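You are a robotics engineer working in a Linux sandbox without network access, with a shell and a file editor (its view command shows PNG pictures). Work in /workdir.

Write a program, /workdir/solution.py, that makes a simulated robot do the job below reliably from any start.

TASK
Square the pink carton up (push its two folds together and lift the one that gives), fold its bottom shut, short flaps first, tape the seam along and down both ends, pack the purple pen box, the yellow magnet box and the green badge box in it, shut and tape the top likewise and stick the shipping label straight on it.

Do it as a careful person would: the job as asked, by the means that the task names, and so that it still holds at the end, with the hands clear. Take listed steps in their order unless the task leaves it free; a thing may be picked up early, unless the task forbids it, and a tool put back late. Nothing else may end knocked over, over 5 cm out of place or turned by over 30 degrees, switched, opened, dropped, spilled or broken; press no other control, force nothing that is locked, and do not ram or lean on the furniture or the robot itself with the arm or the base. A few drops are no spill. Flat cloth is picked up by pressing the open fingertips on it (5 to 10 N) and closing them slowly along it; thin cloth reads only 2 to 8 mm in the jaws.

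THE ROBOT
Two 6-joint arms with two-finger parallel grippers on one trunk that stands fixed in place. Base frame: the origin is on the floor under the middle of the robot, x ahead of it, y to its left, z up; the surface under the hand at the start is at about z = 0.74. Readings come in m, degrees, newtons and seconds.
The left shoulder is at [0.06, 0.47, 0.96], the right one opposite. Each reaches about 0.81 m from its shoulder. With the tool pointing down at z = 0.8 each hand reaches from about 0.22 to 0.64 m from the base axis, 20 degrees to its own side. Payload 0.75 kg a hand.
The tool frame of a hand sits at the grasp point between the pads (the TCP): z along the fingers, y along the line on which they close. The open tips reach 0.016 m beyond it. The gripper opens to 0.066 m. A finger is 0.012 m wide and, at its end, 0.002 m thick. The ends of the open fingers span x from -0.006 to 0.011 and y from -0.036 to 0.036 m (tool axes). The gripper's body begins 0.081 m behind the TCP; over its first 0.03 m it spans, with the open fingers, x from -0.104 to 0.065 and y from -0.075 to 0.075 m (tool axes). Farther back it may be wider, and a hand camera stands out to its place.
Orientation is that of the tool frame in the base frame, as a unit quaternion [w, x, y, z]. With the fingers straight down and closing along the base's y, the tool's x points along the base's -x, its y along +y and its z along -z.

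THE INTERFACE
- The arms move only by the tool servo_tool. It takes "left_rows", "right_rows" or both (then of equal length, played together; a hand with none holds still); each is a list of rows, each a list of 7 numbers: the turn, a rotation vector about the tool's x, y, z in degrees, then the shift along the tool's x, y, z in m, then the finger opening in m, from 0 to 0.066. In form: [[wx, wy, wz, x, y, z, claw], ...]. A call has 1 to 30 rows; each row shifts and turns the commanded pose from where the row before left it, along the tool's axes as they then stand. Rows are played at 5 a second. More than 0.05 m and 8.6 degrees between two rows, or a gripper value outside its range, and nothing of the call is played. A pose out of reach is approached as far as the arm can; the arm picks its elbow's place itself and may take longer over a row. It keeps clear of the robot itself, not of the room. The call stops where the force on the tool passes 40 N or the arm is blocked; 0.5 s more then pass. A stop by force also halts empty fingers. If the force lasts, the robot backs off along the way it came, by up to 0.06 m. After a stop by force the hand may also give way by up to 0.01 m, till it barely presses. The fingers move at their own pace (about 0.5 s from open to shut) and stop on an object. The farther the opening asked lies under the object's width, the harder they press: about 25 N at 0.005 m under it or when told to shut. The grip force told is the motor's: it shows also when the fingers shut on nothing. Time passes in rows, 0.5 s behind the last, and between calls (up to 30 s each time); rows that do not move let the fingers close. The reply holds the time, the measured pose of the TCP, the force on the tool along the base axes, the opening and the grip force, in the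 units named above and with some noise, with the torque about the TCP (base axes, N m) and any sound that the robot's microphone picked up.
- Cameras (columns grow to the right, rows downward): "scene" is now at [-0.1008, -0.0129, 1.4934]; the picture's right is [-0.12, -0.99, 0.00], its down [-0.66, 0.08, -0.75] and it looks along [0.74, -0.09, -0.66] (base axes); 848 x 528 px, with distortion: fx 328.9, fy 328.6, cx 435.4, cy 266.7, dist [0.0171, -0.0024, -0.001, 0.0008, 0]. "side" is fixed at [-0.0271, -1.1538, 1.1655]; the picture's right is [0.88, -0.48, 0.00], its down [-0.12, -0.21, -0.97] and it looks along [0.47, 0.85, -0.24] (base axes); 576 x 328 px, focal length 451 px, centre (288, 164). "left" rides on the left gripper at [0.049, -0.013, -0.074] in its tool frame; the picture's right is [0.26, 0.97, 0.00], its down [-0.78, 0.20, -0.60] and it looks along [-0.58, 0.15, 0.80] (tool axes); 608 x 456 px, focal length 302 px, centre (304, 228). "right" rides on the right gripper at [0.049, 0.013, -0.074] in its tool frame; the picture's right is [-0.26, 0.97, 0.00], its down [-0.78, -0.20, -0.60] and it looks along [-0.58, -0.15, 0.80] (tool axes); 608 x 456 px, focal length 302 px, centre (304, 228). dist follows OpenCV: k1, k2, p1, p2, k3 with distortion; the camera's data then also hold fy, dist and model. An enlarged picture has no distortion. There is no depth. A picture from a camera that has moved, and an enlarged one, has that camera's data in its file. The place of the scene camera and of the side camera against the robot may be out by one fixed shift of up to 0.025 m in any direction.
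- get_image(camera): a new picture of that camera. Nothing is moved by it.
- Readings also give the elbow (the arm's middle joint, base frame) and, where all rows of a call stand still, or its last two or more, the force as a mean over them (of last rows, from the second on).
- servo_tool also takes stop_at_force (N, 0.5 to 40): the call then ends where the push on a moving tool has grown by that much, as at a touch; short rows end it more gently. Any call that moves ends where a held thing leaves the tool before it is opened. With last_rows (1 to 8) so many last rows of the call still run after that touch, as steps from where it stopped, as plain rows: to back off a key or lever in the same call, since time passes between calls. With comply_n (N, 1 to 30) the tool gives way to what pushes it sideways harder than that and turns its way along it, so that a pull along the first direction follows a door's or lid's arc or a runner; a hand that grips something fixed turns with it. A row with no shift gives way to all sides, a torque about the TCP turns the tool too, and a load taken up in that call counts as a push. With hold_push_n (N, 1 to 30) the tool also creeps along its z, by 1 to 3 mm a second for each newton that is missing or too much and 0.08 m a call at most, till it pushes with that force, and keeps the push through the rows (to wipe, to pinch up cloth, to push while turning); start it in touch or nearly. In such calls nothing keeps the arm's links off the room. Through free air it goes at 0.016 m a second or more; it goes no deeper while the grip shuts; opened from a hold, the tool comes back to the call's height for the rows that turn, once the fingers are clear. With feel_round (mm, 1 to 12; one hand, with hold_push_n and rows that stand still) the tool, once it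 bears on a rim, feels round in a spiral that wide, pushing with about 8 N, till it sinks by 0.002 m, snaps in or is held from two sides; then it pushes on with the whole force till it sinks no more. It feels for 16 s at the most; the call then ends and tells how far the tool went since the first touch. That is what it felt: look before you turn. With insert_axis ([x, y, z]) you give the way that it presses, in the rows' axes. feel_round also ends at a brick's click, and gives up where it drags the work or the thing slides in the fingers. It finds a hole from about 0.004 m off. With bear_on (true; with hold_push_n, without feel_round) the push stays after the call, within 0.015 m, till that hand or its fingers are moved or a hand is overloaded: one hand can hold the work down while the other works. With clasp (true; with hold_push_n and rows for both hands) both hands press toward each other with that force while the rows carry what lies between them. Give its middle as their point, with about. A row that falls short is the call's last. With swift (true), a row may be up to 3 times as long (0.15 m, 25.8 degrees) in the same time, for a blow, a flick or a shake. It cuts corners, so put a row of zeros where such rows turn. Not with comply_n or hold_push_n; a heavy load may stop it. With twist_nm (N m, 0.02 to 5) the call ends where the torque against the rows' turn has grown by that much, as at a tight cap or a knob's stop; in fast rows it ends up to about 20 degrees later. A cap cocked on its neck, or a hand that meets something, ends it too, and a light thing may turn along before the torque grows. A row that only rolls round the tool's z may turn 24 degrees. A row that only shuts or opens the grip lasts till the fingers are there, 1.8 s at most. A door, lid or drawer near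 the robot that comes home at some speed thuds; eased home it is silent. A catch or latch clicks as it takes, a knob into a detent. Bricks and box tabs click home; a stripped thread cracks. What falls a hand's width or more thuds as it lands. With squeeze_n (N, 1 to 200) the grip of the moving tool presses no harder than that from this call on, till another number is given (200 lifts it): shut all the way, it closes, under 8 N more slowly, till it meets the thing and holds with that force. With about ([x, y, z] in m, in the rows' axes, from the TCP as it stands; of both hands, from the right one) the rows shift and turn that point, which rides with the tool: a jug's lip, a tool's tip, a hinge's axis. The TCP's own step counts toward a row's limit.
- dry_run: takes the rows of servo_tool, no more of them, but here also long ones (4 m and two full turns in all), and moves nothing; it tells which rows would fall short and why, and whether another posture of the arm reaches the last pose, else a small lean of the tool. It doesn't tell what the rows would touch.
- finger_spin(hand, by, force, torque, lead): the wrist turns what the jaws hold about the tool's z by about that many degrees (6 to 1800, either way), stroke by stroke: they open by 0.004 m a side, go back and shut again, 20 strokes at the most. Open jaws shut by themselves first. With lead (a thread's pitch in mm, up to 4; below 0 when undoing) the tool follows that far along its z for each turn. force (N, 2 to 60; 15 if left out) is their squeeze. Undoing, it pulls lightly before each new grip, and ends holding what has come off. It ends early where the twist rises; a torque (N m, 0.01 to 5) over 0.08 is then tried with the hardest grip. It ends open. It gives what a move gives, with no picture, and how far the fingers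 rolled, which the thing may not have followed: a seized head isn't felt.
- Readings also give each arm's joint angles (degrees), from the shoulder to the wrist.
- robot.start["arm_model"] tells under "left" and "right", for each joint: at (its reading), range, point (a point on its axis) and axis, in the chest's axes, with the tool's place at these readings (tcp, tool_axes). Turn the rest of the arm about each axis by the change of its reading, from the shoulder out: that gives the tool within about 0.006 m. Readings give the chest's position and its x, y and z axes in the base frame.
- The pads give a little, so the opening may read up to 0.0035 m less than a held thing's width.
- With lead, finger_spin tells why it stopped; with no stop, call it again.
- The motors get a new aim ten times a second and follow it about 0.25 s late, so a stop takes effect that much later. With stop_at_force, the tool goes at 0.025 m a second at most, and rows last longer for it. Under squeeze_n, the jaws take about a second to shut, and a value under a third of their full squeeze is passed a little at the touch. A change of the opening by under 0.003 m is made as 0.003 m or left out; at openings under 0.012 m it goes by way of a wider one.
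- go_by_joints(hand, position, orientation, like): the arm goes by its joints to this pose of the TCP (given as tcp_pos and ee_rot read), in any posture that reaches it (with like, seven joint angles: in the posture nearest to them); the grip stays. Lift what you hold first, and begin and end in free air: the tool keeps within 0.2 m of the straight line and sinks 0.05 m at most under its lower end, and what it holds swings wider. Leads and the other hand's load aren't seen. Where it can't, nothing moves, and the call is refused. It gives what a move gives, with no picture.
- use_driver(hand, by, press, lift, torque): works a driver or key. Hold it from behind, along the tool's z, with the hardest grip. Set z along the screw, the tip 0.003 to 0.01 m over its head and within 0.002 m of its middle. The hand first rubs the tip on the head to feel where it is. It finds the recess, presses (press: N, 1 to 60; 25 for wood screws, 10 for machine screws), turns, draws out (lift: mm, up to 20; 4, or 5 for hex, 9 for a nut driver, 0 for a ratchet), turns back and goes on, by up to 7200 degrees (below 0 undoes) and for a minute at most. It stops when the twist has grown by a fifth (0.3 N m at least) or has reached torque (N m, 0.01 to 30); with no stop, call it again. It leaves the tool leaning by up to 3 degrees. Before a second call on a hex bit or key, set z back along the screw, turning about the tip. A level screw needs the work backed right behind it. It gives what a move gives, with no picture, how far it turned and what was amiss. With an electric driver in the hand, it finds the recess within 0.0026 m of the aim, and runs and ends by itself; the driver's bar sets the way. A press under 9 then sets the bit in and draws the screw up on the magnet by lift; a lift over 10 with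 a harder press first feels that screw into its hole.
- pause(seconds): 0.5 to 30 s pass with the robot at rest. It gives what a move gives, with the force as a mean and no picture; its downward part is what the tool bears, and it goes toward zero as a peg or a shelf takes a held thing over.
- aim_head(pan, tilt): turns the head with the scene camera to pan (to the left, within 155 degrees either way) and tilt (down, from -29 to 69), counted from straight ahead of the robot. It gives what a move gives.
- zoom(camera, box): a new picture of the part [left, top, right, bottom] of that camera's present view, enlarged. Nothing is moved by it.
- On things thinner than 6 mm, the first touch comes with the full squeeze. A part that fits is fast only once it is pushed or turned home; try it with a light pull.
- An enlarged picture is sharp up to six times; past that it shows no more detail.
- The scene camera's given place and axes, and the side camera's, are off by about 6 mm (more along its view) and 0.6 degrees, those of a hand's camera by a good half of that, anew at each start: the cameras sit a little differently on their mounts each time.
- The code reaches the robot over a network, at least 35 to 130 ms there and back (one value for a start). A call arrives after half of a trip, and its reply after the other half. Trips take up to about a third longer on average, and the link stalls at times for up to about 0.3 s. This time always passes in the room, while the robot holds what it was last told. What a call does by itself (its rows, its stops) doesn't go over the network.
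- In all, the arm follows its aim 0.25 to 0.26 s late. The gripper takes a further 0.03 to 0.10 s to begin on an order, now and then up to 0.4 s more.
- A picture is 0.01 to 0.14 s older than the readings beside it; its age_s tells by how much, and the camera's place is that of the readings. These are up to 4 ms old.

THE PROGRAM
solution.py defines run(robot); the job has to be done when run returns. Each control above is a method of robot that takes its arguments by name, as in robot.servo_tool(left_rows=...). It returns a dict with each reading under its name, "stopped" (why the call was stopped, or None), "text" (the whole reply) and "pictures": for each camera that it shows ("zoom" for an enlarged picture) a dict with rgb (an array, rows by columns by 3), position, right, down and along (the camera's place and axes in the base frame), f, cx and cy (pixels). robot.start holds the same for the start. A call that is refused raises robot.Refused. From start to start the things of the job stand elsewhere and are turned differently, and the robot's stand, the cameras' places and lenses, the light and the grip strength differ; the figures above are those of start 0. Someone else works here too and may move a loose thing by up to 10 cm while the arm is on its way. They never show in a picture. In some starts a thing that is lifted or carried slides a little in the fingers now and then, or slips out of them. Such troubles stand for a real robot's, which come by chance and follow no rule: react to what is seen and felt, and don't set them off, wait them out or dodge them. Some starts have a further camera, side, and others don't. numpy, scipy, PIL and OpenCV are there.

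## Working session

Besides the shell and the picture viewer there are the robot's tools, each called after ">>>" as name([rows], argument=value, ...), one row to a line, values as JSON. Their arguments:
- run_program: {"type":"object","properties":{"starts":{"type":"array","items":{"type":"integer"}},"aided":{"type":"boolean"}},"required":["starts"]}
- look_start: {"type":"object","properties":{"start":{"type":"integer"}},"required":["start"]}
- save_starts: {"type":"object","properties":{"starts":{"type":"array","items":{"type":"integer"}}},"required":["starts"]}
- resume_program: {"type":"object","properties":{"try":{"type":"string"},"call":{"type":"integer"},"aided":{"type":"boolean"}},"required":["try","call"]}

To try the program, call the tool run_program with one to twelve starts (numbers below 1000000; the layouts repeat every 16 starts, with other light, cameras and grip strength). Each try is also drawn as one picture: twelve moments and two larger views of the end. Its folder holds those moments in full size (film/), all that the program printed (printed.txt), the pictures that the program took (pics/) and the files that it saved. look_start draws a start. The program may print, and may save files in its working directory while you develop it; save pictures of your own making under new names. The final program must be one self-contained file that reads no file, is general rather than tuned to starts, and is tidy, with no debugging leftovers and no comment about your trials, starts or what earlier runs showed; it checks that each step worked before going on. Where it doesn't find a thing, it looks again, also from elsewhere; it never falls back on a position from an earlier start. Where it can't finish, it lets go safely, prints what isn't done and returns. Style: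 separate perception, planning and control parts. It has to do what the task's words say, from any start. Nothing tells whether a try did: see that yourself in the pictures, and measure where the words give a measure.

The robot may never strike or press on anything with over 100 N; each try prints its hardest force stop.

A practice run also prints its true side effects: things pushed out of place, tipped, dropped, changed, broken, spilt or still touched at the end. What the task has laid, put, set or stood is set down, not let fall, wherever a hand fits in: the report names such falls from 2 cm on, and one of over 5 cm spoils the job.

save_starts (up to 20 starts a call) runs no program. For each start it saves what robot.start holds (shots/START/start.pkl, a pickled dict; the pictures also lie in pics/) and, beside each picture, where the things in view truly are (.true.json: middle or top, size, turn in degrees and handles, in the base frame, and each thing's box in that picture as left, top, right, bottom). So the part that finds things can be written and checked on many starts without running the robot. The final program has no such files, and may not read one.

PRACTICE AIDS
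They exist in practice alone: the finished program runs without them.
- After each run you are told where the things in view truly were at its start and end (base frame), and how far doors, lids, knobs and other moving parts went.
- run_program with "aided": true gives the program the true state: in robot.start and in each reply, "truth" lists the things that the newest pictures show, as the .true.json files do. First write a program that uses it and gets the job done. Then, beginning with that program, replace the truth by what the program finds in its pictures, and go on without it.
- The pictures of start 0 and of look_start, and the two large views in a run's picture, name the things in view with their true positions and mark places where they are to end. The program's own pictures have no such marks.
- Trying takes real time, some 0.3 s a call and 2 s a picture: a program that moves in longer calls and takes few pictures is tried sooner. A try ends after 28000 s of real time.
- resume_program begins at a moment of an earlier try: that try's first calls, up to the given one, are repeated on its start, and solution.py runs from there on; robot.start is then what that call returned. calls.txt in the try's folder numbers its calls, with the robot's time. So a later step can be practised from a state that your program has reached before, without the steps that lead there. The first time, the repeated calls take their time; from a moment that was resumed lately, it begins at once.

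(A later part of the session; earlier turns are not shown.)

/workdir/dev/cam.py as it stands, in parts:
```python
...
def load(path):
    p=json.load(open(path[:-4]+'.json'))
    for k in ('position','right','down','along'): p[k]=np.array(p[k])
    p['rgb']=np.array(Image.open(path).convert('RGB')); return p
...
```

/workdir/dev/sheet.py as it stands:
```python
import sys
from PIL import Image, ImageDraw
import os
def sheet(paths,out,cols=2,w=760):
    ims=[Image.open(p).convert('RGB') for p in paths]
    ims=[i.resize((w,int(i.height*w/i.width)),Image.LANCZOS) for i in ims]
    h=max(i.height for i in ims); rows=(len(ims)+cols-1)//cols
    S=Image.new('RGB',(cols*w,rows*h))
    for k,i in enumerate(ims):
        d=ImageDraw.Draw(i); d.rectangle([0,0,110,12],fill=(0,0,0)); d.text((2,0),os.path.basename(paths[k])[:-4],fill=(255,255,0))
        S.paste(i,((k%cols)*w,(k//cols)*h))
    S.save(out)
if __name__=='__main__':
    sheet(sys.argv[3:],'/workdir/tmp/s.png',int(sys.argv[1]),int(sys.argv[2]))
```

```bash
cd /workdir; cat dev/plan.py; cat dev/lab.py
```

```text
from core import *

# ------------------------------------------------------- the things' shapes

TABLE = 0.74
LENGTH, WIDTH, HEIGHT, FLAP, CARD = 0.24, 0.17, 0.101, 0.085, 0.004
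SHORT_HINGE, LONG_HINGE = 0.0465, 0.0515     # from the carton's middle, along its tube
LID = LONG_HINGE + CARD / 2                  # the outside of the shut long flaps
ON_FLAPS, UPRIGHT = TABLE + FLAP + LONG_HINGE, TABLE + LID    # height of the carton's middle
ROLLER = 0.012
BOXES = {'purple': (0.165, 0.036, 0.03), 'yellow': (0.075, 0.05, 0.032), 'green': (0.055, 0.05, 0.036)}
LABEL, FEEDER = (0.114, 0.076), (0.118, 0.12, 0.075)


class Place(namedtuple('Place', 'middle yaw')):
    """An upright frame: u along the thing, a across it to the left."""

    @property
    def u(self):
        return along(self.yaw)

    @property
    def a(self):
        return along(self.yaw + 90)

    def at(self, u=0.0, a=0.0, z=0.0):
        return self.middle + self.u * u + self.a * a + Z * z

    def toward(self, other, t):
        return Place(self.middle + (other.middle - self.middle) * t, self.yaw + wrap(other.yaw - self.yaw) * t)


# ---------------------------------------------------------------- planning

def tips(point, R, grip=None, push=(0, 0, 0)):
    """The way that puts the fingertips at point."""
    return Way(point - R @ Z * TIP, R, grip, np.array(push, float))


def best_posture(hand, ways):
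    """The joints to begin with that leave most room along the ways, and that room in degrees."""
    poses = [ways[0]]
    for way in ways[1:]:
        steps = 1 + int(max(np.linalg.norm(way.p - poses[-1].p) / 0.03, angle_between(way.R, poses[-1].R) / 10))
        poses += [between(poses[-1], way, (i + 1) / steps) for i in range(steps)]
    first = inverse(hand, ways[0].p, ways[0].R, np.array([0, 0, 90, 0, 60, 0]))
    if first is None:
        return None, -90.0
    results = []
    for start in (first, np.r_[first[:3], wrap(first[3] + 180), -first[4], wrap(first[5] + 180)]):
        q, room = start, 90.0
        for pose in poses:
            after = inverse(hand, pose.p, pose.R, q)
            room = min(room, joint_room(after))
            if after is None:
                break
            room, q = min(room, 45 - np.abs(after - q).max(), abs(after[4]) - 4), after
        results.append((start, room))
    return max(results, key=lambda result: min(result[1], 15) + (result[0][4] > 0))


def flap_point(carton, inward, angle, radius, off=0.0):
    """A point off the outside of the upper flap that shuts toward inward, and the way to push it."""
    long = abs(inward @ carton.a) > 0.5
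    hinge = carton.at(z=LONG_HINGE if long else SHORT_HINGE) - inward * ((WIDTH if long else LENGTH) + CARD) / 2
    normal = inward * cosd(angle) - Z * sind(angle)
    return hinge + (Z * cosd(angle) + inward * sind(angle)) * radius - normal * off, normal


def outline(place, size, step=0.01):
    """Points round a thing's footprint."""
    us, across = (np.linspace(-s / 2, s / 2, int(s / step) + 2) for s in size[:2])
    return np.array([place.at(u, a) for u in us for a in across if u in us[[0, -1]] or a in across[[0, -1]]])


def distance_to(points, place, size):
    """How far the nearest of the points lies from a thing's footprint."""
    local = np.abs((np.atleast_2d(points) - place.middle) @ np.array([place.u, place.a]).T) - np.array(size[:2]) / 2
    return np.linalg.norm(np.maximum(local, 0), axis=1).min()


def plan_box_grip(box, pitch, roll=0.0, above=0.0, grip=None):
    """The fingertips on both long sides of a box."""
    return tips(box.at(z=above), rot(box.u, roll) @ leaning(box.u, pitch), grip)


def choose_box_grip(box, size, others, pitch):
    """The box's frame turned to suit the left hand, and the hand's pitch and roll: as near to upright as it reaches."""
    best = None
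    for turn in range(0, 360, 90 if size[0] < OPEN - 0.01 else 180):
        place = Place(box.middle, wrap(box.yaw + turn))
        fingers = [place.at(u, a) for u in (-0.012, 0.012) for a in (-0.045, 0.045)]
        crowded = max(0, 0.015 - min(distance_to(fingers, *other) for other in others))
        for more in (0, 8, -8, 16, -16, 24, -24):
            for roll in (0, 5, -5, 10, -10):
                ways = [plan_box_grip(place, pitch + more, roll, above) for above in (0.07, 0)]
                cost = abs(more) + 3 * abs(roll) + abs(wrap(place.yaw + 30)) / 10 + 4000 * crowded + 15 * (turn % 180 > 0)
                if (best is None or cost < best[0]) and best_posture('left', ways)[1] > 8:
                    best = cost, place, pitch + more, roll
    if best is None:
        raise Trouble('a box is out of reach')
    return best[1:]


def plan_parking(box, size, others):
    """The nearest free place to the left of the work."""
    places = [Place(np.array([x, y, box.middle[2]]), -15) for x in (0.38, 0.42, 0.46, 0.5) for y in np.arange(0.27, 0.43, 0.025)]

    def cost(place):
        room = min(distance_to(outline(place, size), *other) for other in others)
        return np.linalg.norm(place.middle - box.middle) + 20 * max(0, 0.045 - room) + 5 * max(0, 0.36 - place.at(-size[0] / 2)[0])
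    return min(places, key=cost)


def plan_drag(flat, hand, above=0.0, push=(0, 0, 0)):
    """A hand on top of the flat carton."""
    if hand == 'left':
        return tips(flat.at(-0.07, 0, 0.011 + above), leaning(along(flat.yaw + 25), 42), OPEN, push)
    return tips(flat.at(0.2, 0, 0.015 + above), leaning(along(flat.yaw + 90), 12), OPEN, push)


def plan_fold(flat, hand, point, lean, push=(0, 0, 0)):
    """Both fingers of a hand against a fold, with the edge of their flanks at point."""
    s = HANDS[hand]
    R = frame(s * flat.u * sind(lean) - Z * cosd(lean), x=-flat.u)
    return Way(point - R @ fold_contact(hand), R, OPEN, np.array(push, float))


def fold_contact(hand):
    """Where a fold meets the fingers' flanks, in the tool's axes."""
    return np.array([-0.005, 0, 0.013] if hand == 'left' else [0.011, 0, 0.008])


def plan_pinch(carton, hand, flare, above=0.0, grip=None, out=0.0, force=0.0):
    """A hand round the edge of the long flap of its side, with the flap turned outward by flare."""
    s = HANDS[hand]
    point, normal = flap_point(carton, -s * carton.a, -flare, FLAP - 0.02)
    R = rot(carton.u, s * 8) @ leaning(carton.u, 35) if s > 0 else rot(carton.u, s * 12) @ leaning(-carton.u, 8)
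    return tips(point - carton.u * 0.06 + s * carton.a * out + Z * above, R, grip, -normal * force)


def plan_short_flap(carton, hand):
    """From outside the short flap at the hand's end to well past shut."""
    inward = HANDS[hand] * carton.u
    ways = []
    for angle, radius, lean, off, force in ((0, 0.06, 50, 0.04, 0), (15, 0.06, 48, 0.008, 1), (50, 0.055, 40, 0.007, 3),
                                            (90, 0.047, 30, 0.005, 4), (120, 0.045, 20, 0.005, 5), (148, 0.045, 12, 0.005, 6)):
        point, normal = flap_point(carton, inward, angle, radius, off)
        ways.append(tips(point, leaning(inward, lean), 0.04, normal * force))
    return ways


def plan_short_hold(carton):
    """The left hand keeps the near short flap down."""
    R = leaning(carton.u, 45)
    point, normal = flap_point(carton, carton.u, 98, 0.035, 0.004)
    return [tips(point + Z * 0.05, R, 0.03), tips(point, R, 0.03, normal * 6)]


def plan_right_flap(carton):
    """The right hand shuts the long flap of its side."""
    ways = []
    for angle, radius, lean, off, force in ((-25, 0.062, 72, 0.035, 0), (0, 0.062, 72, 0.007, 1), (30, 0.062, 65, 0.007, 3),
                                            (55, 0.058, 55, 0.006, 4), (90, 0.05, 42, 0.005, 9)):
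        point, normal = flap_point(carton, carton.a, angle, radius, off)
        ways.append(tips(point + carton.u * 0.03, leaning(carton.a, lean), 0.05, normal * force))
    return ways


def plan_left_flap(carton):
    """The left hand's outer finger shuts the other long flap, and the hand ends astride the seam."""
    R = leaning(carton.u, 42)
    ways = []
    for angle, radius, off, force in ((-25, 0.13, 0.025, 0), (-25, 0.065, 0.025, 0), (0, 0.065, 0.003, 1), (30, 0.062, 0.004, 3),
                                      (60, 0.058, 0.005, 5), (90, 0.053, 0.005, 14)):
        point, normal = flap_point(carton, -carton.a, angle, radius, off)
        ways.append(tips(point - carton.u * 0.07 - carton.a * OPEN / 2, R, OPEN, normal * force))
    return ways


def plan_side_hold(carton):
    """The left hand keeps the carton in place, beside the tape's track."""
    R = leaning(along(carton.yaw - 55), 48)
    point = carton.at(0, 0.064, LID + 0.003)
    return [tips(point + Z * 0.04, R, SHUT), tips(point, R, SHUT, -Z * 15)]


def plan_clasp(middle, axis, half, turn, hand, tilt, force=0.0):
    """A hand on the wall that lies half from the middle along axis, rolled about the axis by turn."""
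    inward = HANDS[hand] * axis
    R = rot(np.cross(Z, inward), tilt) @ rot(axis, turn) @ leaning(inward, 90)
    return tips(middle - inward * half, R, 0.05, inward * force)


def gun_way(hold, roller, travel, tilt, push=(0, 0, 0)):
    """The way that puts the gun's roller at a point, its handle leaning by tilt toward the way of travel."""
    offset, axes = hold
    x, z = -Z * cosd(tilt) - travel * sind(tilt), np.cross(Z, travel)
    R = np.column_stack([x, np.cross(z, x), z]) @ axes.T
    return Way(roller - R @ offset, R, SHUT, np.array(push, float))
from core import *
import pickle, json
import cart, gunx, geo
np.set_printoptions(precision=3,suppress=True,linewidth=200)
mm=lambda v:np.round(np.asarray(v)*1000).astype(int)
class Lab(Arms):
    def __init__(s,robot,state=None):
        super().__init__(robot); s.n=0; s.mem={}; s.pics={}; s.tr={t['name']:t for t in robot.start.get('truth',[])}; s.seen=dict(s.tr); s.t=0
        if state:
            d=pickle.load(open(state,'rb')); s.n,s.mem=d['n'],d['mem']
            if 'arm' in d: s.arm=d['arm']
            else:
                for h in HANDS:
                    s[h].aim=d['cmd'][h]; s[h].grip=d['grip'][h]; s[h].way=Way(*d['cmd'][h],d['grip'][h],np.zeros(3))
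    def mark(s,name):
        pickle.dump(dict(arm=s.arm,n=s.n,mem=s.mem),open(name+'.pkl','wb')); print('MARK',name,'call',s.n,'t',s.t)
    def call(s,name,**kw):
        k=len(s.sounds); r=super().call(name,**kw); s.n+=1; s.t=r.get('t',s.t)
        if 'truth' in r: s.tr={t['name']:t for t in r['truth']}; s.seen.update(s.tr)
        if r.get('stopped'): print('   STOP',r['stopped'][:150])
        odd=[l[:160] for l in r['text'].split('\n') if name in('servo_tool','go_by_joints') and not l.startswith(('left_','right_','chest','head','t:','left joints','right joints','stops so far','stopped'))]
        if odd: print('   NOTE',odd)
        return r
    def pos(s,h): return s[h].p
    def ori(s,h): return s[h].R
    def show(s,tag='',hands=HANDS):
        for h in hands:
            a=s[h]; print(f'{tag:9s}{h[0].upper()}',mm(a.p),'err',mm(a.p-a.way.p),'dq',np.round(a.q-a.joints,1),'F',np.round(a.force).astype(int),'gap %.0f'%(a.gap*1000),'q',np.round(a.q).astype(int))
    def image(s,cam):
        p=s.call('get_image',camera=cam)['pictures'][cam]; s.pics[cam]=p; return p
    def zoom(s,cam,P,half):
        if cam not in s.pics: s.pics[cam]=s.robot.start['pictures'][cam] if cam in s.robot.start.get('pictures',{}) else s.image(cam)
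        p=s.pics[cam]; d=np.array(P)-p['position']; k=p['f']/(d@p['along'])
        u,v=p['cx']+k*d@p['right'], p['cy']+k*d@p['down']
        H,W=p['rgb'].shape[:2]; hh=min(half*k,H/2-1); w=hh*W/H
        u=np.clip(u,w,W-w); v=np.clip(v,hh,H-hh)
        return s.call('zoom',camera=cam,box=[int(u-w),int(v-hh),int(u+w),int(v+hh)])['pictures']['zoom']
    def look(s,*a,**k): return cart.look(s,*a,**k)
```

```bash
cd /workdir; cat dev/cart.py dev/gunx.py dev/tp.py dev/cam.py dev/tail.sh dev/last.sh; cat tmp/t20.py; cat tmp/t19.py
```

```text
from bot import *
from geo import *
def model(th):
    t=np.radians(th); d=np.array([np.cos(t),np.sin(t),0]); n=np.array([-np.sin(t),np.cos(t),0])
    W={'front':-0.085*d-0.002*Y,'back':0.085*d+0.002*Y,'left':-0.12*X+0.002*n,'right':0.12*X-0.002*n}
    m={}
    for k,p in W.items():
        m['pink carton' if k=='front' else f'pink carton {k} wall']=('centre',p)
        e=0.0515 if k in('front','back') else 0.0465
        m[f'pink carton {k} top flap']=('pivot',p-Z*e); m[f'pink carton {k} bottom flap']=('pivot',p+Z*e)
    return m
def pose(tr):
    """centre, axes (u, front->back, toward the BOTTOM flaps), theta"""
    th=[t['now'] if 'back' not in n else 180-t['now'] for n,t in tr.items() if n.startswith('pink') and n.endswith('wall')]
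    th=th[0] if th else 90
    m=model(th); A=np.array([v[1] for n,v in m.items() if n in tr]); B=np.array([tr[n][v[0]] for n,v in m.items() if n in tr])
    R=Rot.align_vectors(B-B.mean(0),A-A.mean(0))[0].as_matrix(); c=B.mean(0)-R@A.mean(0)
    return c,R,th
def look(b,tag='',c=(0.44,-0.1,0.87),half=0.24,cam='scene'):
    b.zoom(cam,np.array(c),half)
    try:
        c,R,th=pose(b.tr)
        print(tag,'C',c,'hd %.0f'%np.degrees(np.arctan2(R[1,0],R[0,0])),'e',R[:,2],'th %.1f'%th,' '.join(''.join(w[0] for w in n.split()[2:4])+':%.0f'%t['now'] for n,t in sorted(b.tr.items()) if n.endswith('flap') and abs(t['now'])>2))
        return c,R,th
    except Exception as e: print(tag,'no pose',e)
from bot import *
from geo import *
def gunname(b): return [n for n in b.tr if 'gun' in n][0]
def inhand(b):
    t=b.tr[gunname(b)]; R=b.ori('right'); p=b.pos('right')
    c=R.T@(t['centre']-p); h=R.T@(t['handles'][0]-p)
    d=c-h; x=unit(d+Y*0.0175); y=unit(-Y+x*x[1]); G=np.column_stack([x,y,np.cross(x,y)])
    return h+G@[0.235,-0.033,0],G
def truegun(b,T):
    """roller, tilt; assumes the gun's plane is upright"""
    t=b.tr[gunname(b)]; c=np.array(t['centre']); h=np.array(t['handles'][0]); d=c-h
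    tilt=np.degrees(np.arctan2(-d@T,-d[2])-np.arctan2(0.0175,0.0935))
    x=unit(d)*1.0; z=unit(np.cross(np.cross(d,np.cross(Z,T)),d)); x=rot(z,-np.degrees(np.arctan2(0.0175,0.0935)))@x; y=np.cross(z,x)
    return h+x*0.235-y*0.033,tilt,np.degrees(np.arcsin(z[2]))
def handfor(gp,gR,P,T,tilt):
    """hand pose with roller at P, travel T, handle leaning forward by tilt"""
    x=-Z*np.cos(np.radians(tilt))-T*np.sin(np.radians(tilt)); z=np.cross(Z,T); W=np.column_stack([x,np.cross(z,x),z])
    R=W@gR.T; return P-R@gp,R
def roller(b,gp): return b.pos('right')+b.ori('right')@gp
def grasp(beta,xg=-0.2,depth=0.004):
    b=np.radians(beta); z=np.array([np.cos(b),0,-np.sin(b)]); x=np.array([np.sin(b),0,np.cos(b)])
    return np.array([xg,0.033,0])+z*depth,frame(z,x=x)
from cart import *
from gunx import *
class Tp:
    def __init__(s,b):
        s.b=b; s.gp,s.gR,s.c,s.u=[b.mem[k] for k in ('gp','gR','c','u')]; s.a=np.cross(Z,s.u); s.B=np.array([s.u,s.a,Z]); s.cam='side'; s.at=0.0; s.half=0.16
        s.cm=s.B@(b.cmd['right'][0]+b.cmd['right'][1]@s.gp-s.c); print('cmd roller',s.cm)
    def go(s,d,tilt,tag,v=0.03,**kw):
        b=s.b; s.cm+=np.array(d)/1000
        b.move(right=handfor(s.gp,s.gR,s.c+s.B.T@s.cm,-s.u,tilt),hold=2,v=v,w=12,**kw)
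        return s.see(tag)
    def see(s,tag):
        b=s.b
        b.zoom(s.cam,s.c+s.u*s.at+Z*0.04,s.half); cc,R,th=pose(b.tr); P,tl,ro=truegun(b,-s.u); I=lambda v:np.round(s.B@v*1000).astype(int)
        print(tag,'true',I(P-cc),'read',I(roller(b,s.gp)-cc),'cmd',I(s.c+s.B.T@s.cm-cc),'F',np.round(s.B@b.force('right')).astype(int),'tilt %.0f roll %.0f'%(tl,ro),'mv',I(cc-s.c)[:2],' '.join('%.0f'%t['now'] for n,t in sorted(b.tr.items()) if n.endswith('flap') and ('front' in n or 'back' in n) and abs(t['now'])>5),*[n for n in b.tr if not n.startswith('pink') and 'box' not in n and 'gun' not in n and 'label' not in n])
        return s.B@(P-cc)*1000
import json, numpy as np, cv2
from PIL import Image
def load(path):
    p=json.load(open(path[:-4]+'.json'))
    for k in ('position','right','down','along'): p[k]=np.array(p[k])
    p['rgb']=np.array(Image.open(path).convert('RGB')); return p
def ray(p,u,v):
    x,y=(u-p['cx'])/p['f'],(v-p['cy'])/p.get('fy',p['f'])
    if 'dist' in p:
        x,y=cv2.undistortPoints(np.array([[[x,y]]],float),np.eye(3),np.array(p['dist'],float))[0,0]
    return p['right']*x+p['down']*y+p['along']
def onz(p,u,v,z):
    d=ray(p,u,v); return p['position']+d*(z-p['position'][2])/d[2]
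def proj(p,P):
    d=np.atleast_2d(P)-p['position']; c=np.stack([d@p['right'],d@p['down'],d@p['along']],1)
    K=np.array([[p['f'],0,p['cx']],[0,p.get('fy',p['f']),p['cy']],[0,0,1]])
    return cv2.projectPoints(c,np.zeros(3),np.zeros(3),K,np.array(p.get('dist',[0]*5),float))[0][:,0]
def ortho(p,z,x0,x1,y0,y1,res=0.0005):
    xs=np.arange(x1,x0,-res); ys=np.arange(y1,y0,-res)
    XX,YY=np.meshgrid(xs,ys,indexing='ij'); P=np.stack([XX,YY,np.full_like(XX,z)],-1).reshape(-1,3)
    uv=proj(p,P).reshape(len(xs),len(ys),2).astype(np.float32)
    im=cv2.remap(p['rgb'],uv[...,0],uv[...,1],cv2.INTER_LINEAR)
    return im
def grid(im,x0,x1,y0,y1,res,step=0.02):
    im=im.copy()
    for x in np.arange(np.ceil(x0/step)*step,x1,step):
        r=int((x1-x)/res); o=im.copy(); cv2.line(o,(0,r),(im.shape[1],r),(0,0,255),1); im=cv2.addWeighted(im,.7,o,.3,0); cv2.putText(im,'%.2f'%x,(0,r),0,0.35,(255,0,0))
    for y in np.arange(np.ceil(y0/step)*step,y1,step):
        c=int((y1-y)/res); o=im.copy(); cv2.line(o,(c,0),(c,im.shape[0]),(0,0,255),1); im=cv2.addWeighted(im,.7,o,.3,0); cv2.putText(im,'%.2f'%y,(c-15,10),0,0.35,(255,0,0))
    return im
#!/bin/bash
# usage: tail.sh N COLS W [glob]
cd /workdir; d=$(ls -d runs/* | tail -1)
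python3 dev/sheet.py ${2:-3} ${3:-510} $(ls $d/pics/${4:-*zoom.png} | tail -$1)
#!/bin/bash
# usage: last.sh COLS W [glob]
d=$(ls -d /workdir/runs/* | tail -1); echo $d
n=$(wc -c < $d/printed.txt); head -c $((n>3000 ? n-2900 : 0)) $d/printed.txt | tail -n ${4:-60} | cut -c1-220
python3 /workdir/dev/sheet.py $1 $2 $(ls $d/pics/${3:-*zoom.png} | grep -v /000_)
import sys; sys.path.insert(0,'/workdir/dev')
from lab import *
from plan import *
hp,hR=gunx.grasp(88,-0.19); hold=(-hR.T@hp,hR.T)
def lists(x,y,yaw,top):
    C=Place(np.array([x,y,UPRIGHT if top else ON_FLAPS]),yaw); u=C.u; L={}
    for h in HANDS:
        L['pin'+h[0]]=(h,[plan_pinch(C,h,5,0.06),plan_pinch(C,h,0),plan_pinch(C,h,48,out=0.02),plan_pinch(C,h,20,0.05)])
        if yaw<-55: L['sh'+h[0]]=(h,plan_short_flap(C,h))
    if yaw<-55: return L
    L['hold']=('left',plan_short_hold(C)+plan_left_flap(C)+plan_side_hold(C)); L['rf']=('right',plan_right_flap(C))
    L['tape']=('right',[gun_way(hold,C.at(l,0,LID+z),-u,t) for l,z,t in [(0.16,0.03,-25),(0.15,-0.05,-30),(0.11,-0.05,-36),(0.12,0.0,-20),(0.09,0.0,0),(0.0,0.0,30),(-0.11,0,45),(-0.15,0.0,58),(-0.15,-0.06,58),(-0.11,-0.06,60),(-0.13,-0.06,30),(-0.18,-0.03,30)]])
    for h in HANDS:
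      for t0,t1 in ((180,0),(-180,0)):
        hi=np.array([0.40,-0.05,0.94]); P=Place(np.array([0.385,0,UPRIGHT+0.012]),-20)
        if not top: L['cl'+h[0]+str(t0)[0]]=(h,[plan_clasp(C.middle,-C.a,0.12,t0,h,12),plan_clasp(C.middle,-C.a,0.09,t0,h,12),plan_clasp(hi,-Y,0.09,t0,h,0),plan_clasp(hi,-Y,0.09,t0/2,h,0),plan_clasp(hi,-Y,0.09,0,h,0),plan_clasp(P.middle,-P.a,0.09,0,h,20),plan_clasp(P.middle,-P.a,0.12,0,h,20)])
    if top: L['pack']=('left',[tips(C.at(l,a,-0.03+z),rot(u,r)@leaning(u,p)) for l,a,r,p,z in ((-0.03,0,0,0,0.18),(-0.03,-0.035,-20,0,0),(0.035,0.03,15,15,0),(-0.04,0.03,15,0,0))])
    return L
if __name__=='__main__':
  for top in (0,1):
    print('top',top)
    for yaw in (-22,-32,-75,-90):
      for x,y in ((0.385,0.0),(0.39,-0.06),(0.39,-0.11),(0.42,-0.06),(0.42,-0.11)):
        L=lists(x,y,yaw,top); r={k:best_posture(*v) for k,v in L.items()}
        print(yaw,x,y,' '.join('%s%3d%s'%(k,v[1],'' if v[0] is None else '+' if v[0][4]>0 else '-') for k,v in r.items()))
import sys; sys.path.insert(0,'/workdir/dev')
from geo import *
from cam import *
import cv2, itertools, pickle
from scipy.optimize import least_squares
np.set_printoptions(precision=3,suppress=True)
def fix(p,x):
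    q=dict(p); R=Rot.from_rotvec(x[3:]).as_matrix(); q['position']=p['position']+x[:3]
    for k in ('right','down','along'): q[k]=R@p[k]
    return q
def truecam(i):
    p=load(f'shots/{i}/pics/000_scene.png'); T=json.load(open(f'shots/{i}/pics/000_scene.true.json'))['things']
    S=[]
    for t in T:
        if 'box' in t and t['name'].endswith('box'):
            S.append((np.array(t['centre'])+np.array(list(itertools.product((-.5,.5),repeat=3)))*t['size']@rot(Z,t['yaw']).T,t['box']))
    def res(x):
        q=fix(p,x); r=[]
        for P,b in S:
            uv=proj(q,P); r+=list(np.r_[uv.min(0)-.5,uv.max(0)+.5]-b)
        return np.r_[r,x[:3]/0.02,x[3:]/0.008]
    r=least_squares(res,np.zeros(6),loss='soft_l1'); return fix(p,r.x),r.x
if __name__=='__main__':
  for i in range(16):
    q,x=truecam(i); im=ortho(q,0.74,0.2,0.36,-0.6,0.7,0.002).astype(float)
    out=[]
    for y in (0.36,-0.44):
        col=im[:,int((0.7-y)/0.002)-3:int((0.7-y)/0.002)+3].mean(1).sum(1); g=-np.diff(col); k=np.argmax(g>0.4*g.max()); out.append(0.36-0.002*(k+1))
    d=pickle.load(open(f'shots/{i}/start.pkl','rb'))
    print(i,np.round(x[:3]*1000),np.round(np.degrees(x[3:]),1),'edge',np.array(out),list(d['pictures']),q['position'],d['head pan, tilt'],round(q['f']),q['rgb'].shape)
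```

```bash
cd /workdir; cat solution.py; ls shots/15 shots/15/pics; python3 -c "
import json
for t in json.load(open('shots/15/pics/000_scene.true.json')) if isinstance(json.load(open('shots/15/pics/000_scene.true.json')),list) else json.load(open('shots/15/pics/000_scene.true.json')).items(): print(t)
"
```

```text
import sys; sys.path.insert(0,'/workdir/dev')
from lab import *
def run(robot):
    b=Lab(robot,'/workdir/runs/047_start11/near.pkl')
    gp,gR,c,u=[b.mem[k] for k in ('gp','gR','c','u')]; a=np.cross(Z,u); B=np.array([u,a,Z]); r=b['right']
    b.image('scene'); b.image('side')
    r.contact=gp; r.load=[(gp+gR@[-0.12,0.045,0],-4.5*Z)]
    def way(P,tilt,push=(0,0,0)): return Way(*gunx.handfor(gp,gR,c+B.T@(np.array(P)/1000),-u,tilt),None,B.T@np.array(push,float))
    def see(tag,at=0.1):
        b.zoom('side',c+u*at+Z*0.04,0.13); cc,R,th=cart.pose(b.tr); P,tl,ro=gunx.truegun(b,-u)
        print(tag,'true',mm(B@(P-cc)),'read',mm(B@(r.tip-cc)),'dq',np.round(r.q-r.joints,1),'F',np.round(B@r.force).astype(int),'tilt %.1f roll %.1f'%(tl,ro),'mv',mm(B@(cc-c))[:2])
        return B@(P-cc)*1000,tl,ro
    w=way([160,0,40],4); b.jump('right',w.p,w.R,r.q); see('jump')
    b.move(right=way([150,0,20],2)); see('mv'); b.settle('right'); p,tl,ro=see('settled')
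    o=np.array([150,0,20])-p
    b.move(right=way(o+[136,0,15],2)); see('touch')
    for N in (2,4,6):
        b.move(right=way(o+[134-4*N,0,15],2-N*1.0,[-N,0,0]),speed=0.04); see('N%d'%N)
    b.mark('pressed')
shots/15:
pics
start.pkl

shots/15/pics:
000_left.json
000_left.png
000_left.true.json
000_right.json
000_right.png
000_right.true.json
000_scene.json
000_scene.png
000_scene.true.json
000_side.json
000_side.png
000_side.true.json
('time_s', 0.0)
('things', [{'name': 'pink carton', 'centre': [0.47, -0.105, 0.742], 'size': [0.24, 0.101, 0.004], 'yaw': -90.0, 'tilt': 0, 'foot_top_z': [0.74, 0.743]}, {'name': 'purple pen box', 'centre': [0.453, 0.189, 0.755], 'size': [0.165, 0.036, 0.03], 'yaw': 16.0, 'tilt': 0, 'foot_top_z': [0.74, 0.77], 'box': [312, 199, 344, 260]}, {'name': 'pink carton inside', 'top': [0.425, -0.105, 0.828], 'size': [0.228, 0.158], 'yaw': -90.0}, {'name': 'yellow magnet box', 'centre': [0.379, 0.06, 0.756], 'size': [0.075, 0.05, 0.032], 'yaw': 91.0, 'tilt': 0, 'foot_top_z': [0.74, 0.772], 'box': [364, 236, 398, 263]}, {'name': 'green badge box', 'centre': [0.477, 0.059, 0.758], 'size': [0.055, 0.05, 0.036], 'yaw': 7.0, 'tilt': 0, 'foot_top_z': [0.74, 0.776], 'box': [368, 202, 393, 231]}, {'name': 'shipping label', 'centre': [0.6, 0.12, 0.815], 'size': [0.076, 0.114, 0.0], 'yaw': -90.0, 'tilt': 0, 'foot_top_z': [0.814, 0.816], 'box': [336, 149, 368, 183]}, {'name': 'pink carton back bottom flap', 'centre': [0.376, -0.275, 0.752], 'handles': [[0.341, -0.314, 0.752]], 'moves': 'turns', 'axis': [0.0, -1.0, 0.0], 'pivot': [0.419, -0.275, 0.752], 'now': 0.0, 'shut_open': [90.0, 0.0], 'box': [471, 223, 576, 259]}, {'name': 'pink carton front bottom flap', 'centre': [0.376, -0.105, 0.742], 'handles': [[0.341, -0.066, 0.742]], 'moves': 'turns', 'axis': [0.0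, 1.0, 0.0], 'pivot': [0.419, -0.105, 0.742], 'now': 0.0, 'shut_open': [90.0, 0.0], 'box': [403, 232, 503, 268]}, {'name': 'pink carton left bottom flap', 'centre': [0.38, -0.07, 0.749], 'handles': [[0.345, -0.097, 0.75]], 'moves': 'turns', 'axis': [0.0, -1.0, 0.03], 'pivot': [0.423, -0.07, 0.749], 'now': 0.0, 'shut_open': [90.0, 0.0], 'box': [401, 229, 474, 265]}, {'name': 'pink carton back wall', 'centre': [0.47, -0.275, 0.752], 'moves': 'turns', 'axis': [-1.0, 0.0, 0.0], 'pivot': [0.47, -0.395, 0.75], 'now': 178.0, 'shut_open': [90.0, 0.0], 'box': [463, 192, 567, 230]}, {'name': 'pink carton right bottom flap', 'centre': [0.38, -0.31, 0.745], 'handles': [[0.345, -0.283, 0.744]], 'moves': 'turns', 'axis': [0.0, 1.0, -0.03], 'pivot': [0.423, -0.31, 0.745], 'now': -0.0, 'shut_open': [90.0, 0.0]}, {'name': 'pink carton left wall', 'centre': [0.47, -0.07, 0.749], 'moves': 'turns', 'axis': [-1.0, 0.0, 0.0], 'pivot': [0.47, -0.155, 0.75], 'now': 2.0, 'shut_open': [90.0, 0.0], 'box': [398, 199, 470, 236]}, {'name': 'pink carton right wall', 'centre': [0.47, -0.31, 0.745], 'moves': 'turns', 'axis': [-1.0, 0.0, 0.0], 'pivot': [0.47, -0.225, 0.743], 'now': 2.0, 'shut_open': [90.0, 0.0]}, {'name': 'pink carton back top flap', 'centre': [0.564, -0.275, 0.752], 'handles': [[0.599, -0.275, 0.752]], 'moves': 'turns', 'axis': [0.0, 1.0, 0.0], 'pivot': [0.521, -0.275, 0.752], 'now': 0.0, 'shut_open': [90.0, 0.0], 'box': [461, 169, 555, 198]}, {'name': 'pink carton front top flap', 'centre': [0.564, -0.105, 0.742], 'handles': [[0.599, -0.105, 0.742]], 'moves': 'turns', 'axis': [0.0, -1.0, 0.0], 'pivot': [0.521, -0.105, 0.742], 'now': 0.0, 'shut_open': [90.0, 0.0], 'box': [459, 177, 465, 198]}, {'name': 'pink carton left top flap', 'centre': [0.56, -0.07, 0.749], 'handles': [[0.595, -0.07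, 0.749]], 'moves': 'turns', 'axis': [0.0, 1.0, -0.03], 'pivot': [0.517, -0.07, 0.749], 'now': 0.0, 'shut_open': [90.0, 0.0], 'box': [398, 176, 463, 206]}])
```

View /workdir/start0/pics/000_scene.png

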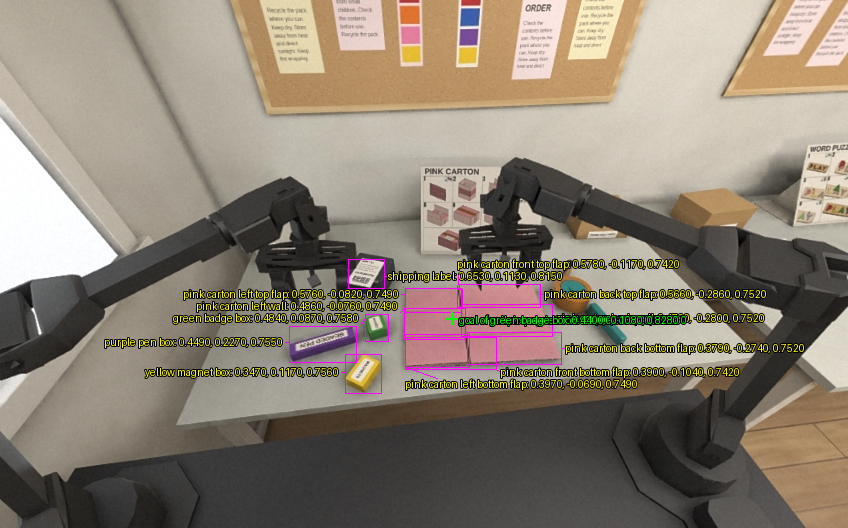

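```bash
cd /workdir; ls runs | head -60 | tr '\n' ' '; ls runs/002*/ runs/002*/pics runs/003*/pics | head -60; ls runs/026*; ls runs/046*
```

```text
002_start0 003_start0 004_start0 005_start0 006_start0 007_start0 008_start9 009_start13 010_start11 011_start11 012_start11 013_start13 014_start13 015_start13 016_start13 017_start13 018_start13 019_start11 020_start11 021_start11 022_start11 023_start11 024_start11 025_start11 026_start11 027_start11 028_start11 029_start11 030_start11 031_start11 032_start11 033_start11 034_start11 035_start11 036_start11 037_start11 038_start11 039_start11 040_start11 041_start11 042_start11 043_start11 044_start11 045_start11 046_start11 047_start11 048_start11 049_start11 049_start4 050_start11 runs/002_start0/:
calls.txt
film
film.png
pics
printed.txt
solution.py

runs/002_start0/pics:
000_left.json
000_left.png
000_right.json
000_right.png
000_scene.json
000_scene.png
000_side.json
000_side.png
004_scene.json
004_scene.png
005_zoom.json
005_zoom.png
006_zoom.json
006_zoom.png
007_zoom.json
007_zoom.png
008_zoom.json
008_zoom.png
009_zoom.json
009_zoom.png
010_zoom.json
010_zoom.png
012_right.json
012_right.png

runs/003_start0/pics:
000_left.json
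000_left.png
000_right.json
000_right.png
000_scene.json
000_scene.png
000_side.json
000_side.png
003_scene.json
003_scene.png
004_zoom.json
004_zoom.png
005_zoom.json
005_zoom.png
006_zoom.json
006_zoom.png
027_right.json
027_right.png
028_zoom.json
028_zoom.png
031_right.json
031_right.png
032_zoom.json
032_zoom.png
034_right.json
calls.txt
film
film.png
free.pkl
over.pkl
pics
pressed.pkl
printed.txt
solution.py
calls.txt
film
film.png
gripped.pkl
joints.log
near.pkl
pics
printed.txt
solution.py
```

```bash
cd /workdir; python3 dev/sheet.py 3 510 runs/002_start0/pics/0*zoom.png; cat runs/026_start11/solution.py; cat runs/024_start11/solution.py
```

```text
import sys; sys.path.insert(0,'/workdir/dev')
from bot import *
from geo import *
def run(robot):
    b=Bot(robot,'/workdir/runs/010_start11/square.pkl')
    c=np.array([0.467,-0.138,0.744]); u=rot(Z,-99)@X; a=np.cross(Z,u)
    b.image('scene')
    def see(tag): b.show(tag); b.zoom('scene',c+Z*0.1-u*0.03,0.2); b.carton()
    p,R=b.cmd['right']; k=np.array([0.018,0,-0.015]); K=p+R@k
    R=frame(lean(-u,-25),x=-u)
    b.move(right=(K-R@k,R),w=20,hold=2); see('rolled')
    for i in range(6):
        b.shift('right',-Z*0.005,hold=2); b.show('press',['right'])
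        if b.force('right')[2]>9: break
    b.shift('left',-u*0.03); b.move(left=(b.cmd['left'][0]-u*0.14+Z*0.2,None)); see('left off')
    b.mark('pressed')
    p0=b.cmd['right'][0]
    for th in (100,110,120,130,142):
        t=np.radians(th); d=u*0.175*np.cos(t)+Z*0.175*(np.sin(t)-1)
        b.move(right=(p0+d,None),v=0.05,hold=2); b.show('th%d'%th,['right'])
        if th in (110,130,142): b.zoom('scene',c+Z*0.1-u*0.03,0.2); b.carton()
    b.mark('over')
    ws=[(p0+u*0.175*np.cos(t)+Z*0.175*(np.sin(t)-1)+(u*0.03+Z*0.03)*f,None) for t,f in zip(np.radians([130,115,100,85]),[0.3,0.6,1,1.5])]
    b.move(right=ws,v=0.05); b.shift('right',u*0.05+Z*0.05); see('free')
    b.mark('free')
import sys; sys.path.insert(0,'/workdir/dev')
from bot import *
from geo import *
def run(robot):
    b=Bot(robot,'/workdir/runs/010_start11/pushed.pkl')
    c=np.array([0.461,-0.084,0.74]); u=rot(Z,-97)@X; a=np.cross(Z,u)
    b.image('scene')
    p0=b.cmd['right'][0]; l0=b.cmd['left'][0]
    for th in [10,20,30,45,47,49,51,53,55,57,60]:
        t=np.radians(th); d=(np.cos(t)-1)*u*0.17+Z*np.sin(t)*0.17*(1-th/90*0.15); s=u*0.07*min(1,th/60)**2
        b.move((l0+s,frame(lean(u,25+22*min(1,th/60)**2),x=-u)),(p0+d+s,None),v=0.05,hold=2)
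        if th>=45:
            b.show('th %d'%th); b.zoom('scene',c+u*0.08+Z*0.05,0.18); b.carton()
            if b.tr['pink carton left wall']['now']>10: break
            b.zoom('scene',b.pos('right'),0.04); b.zoom('scene',b.pos('left'),0.04)
```

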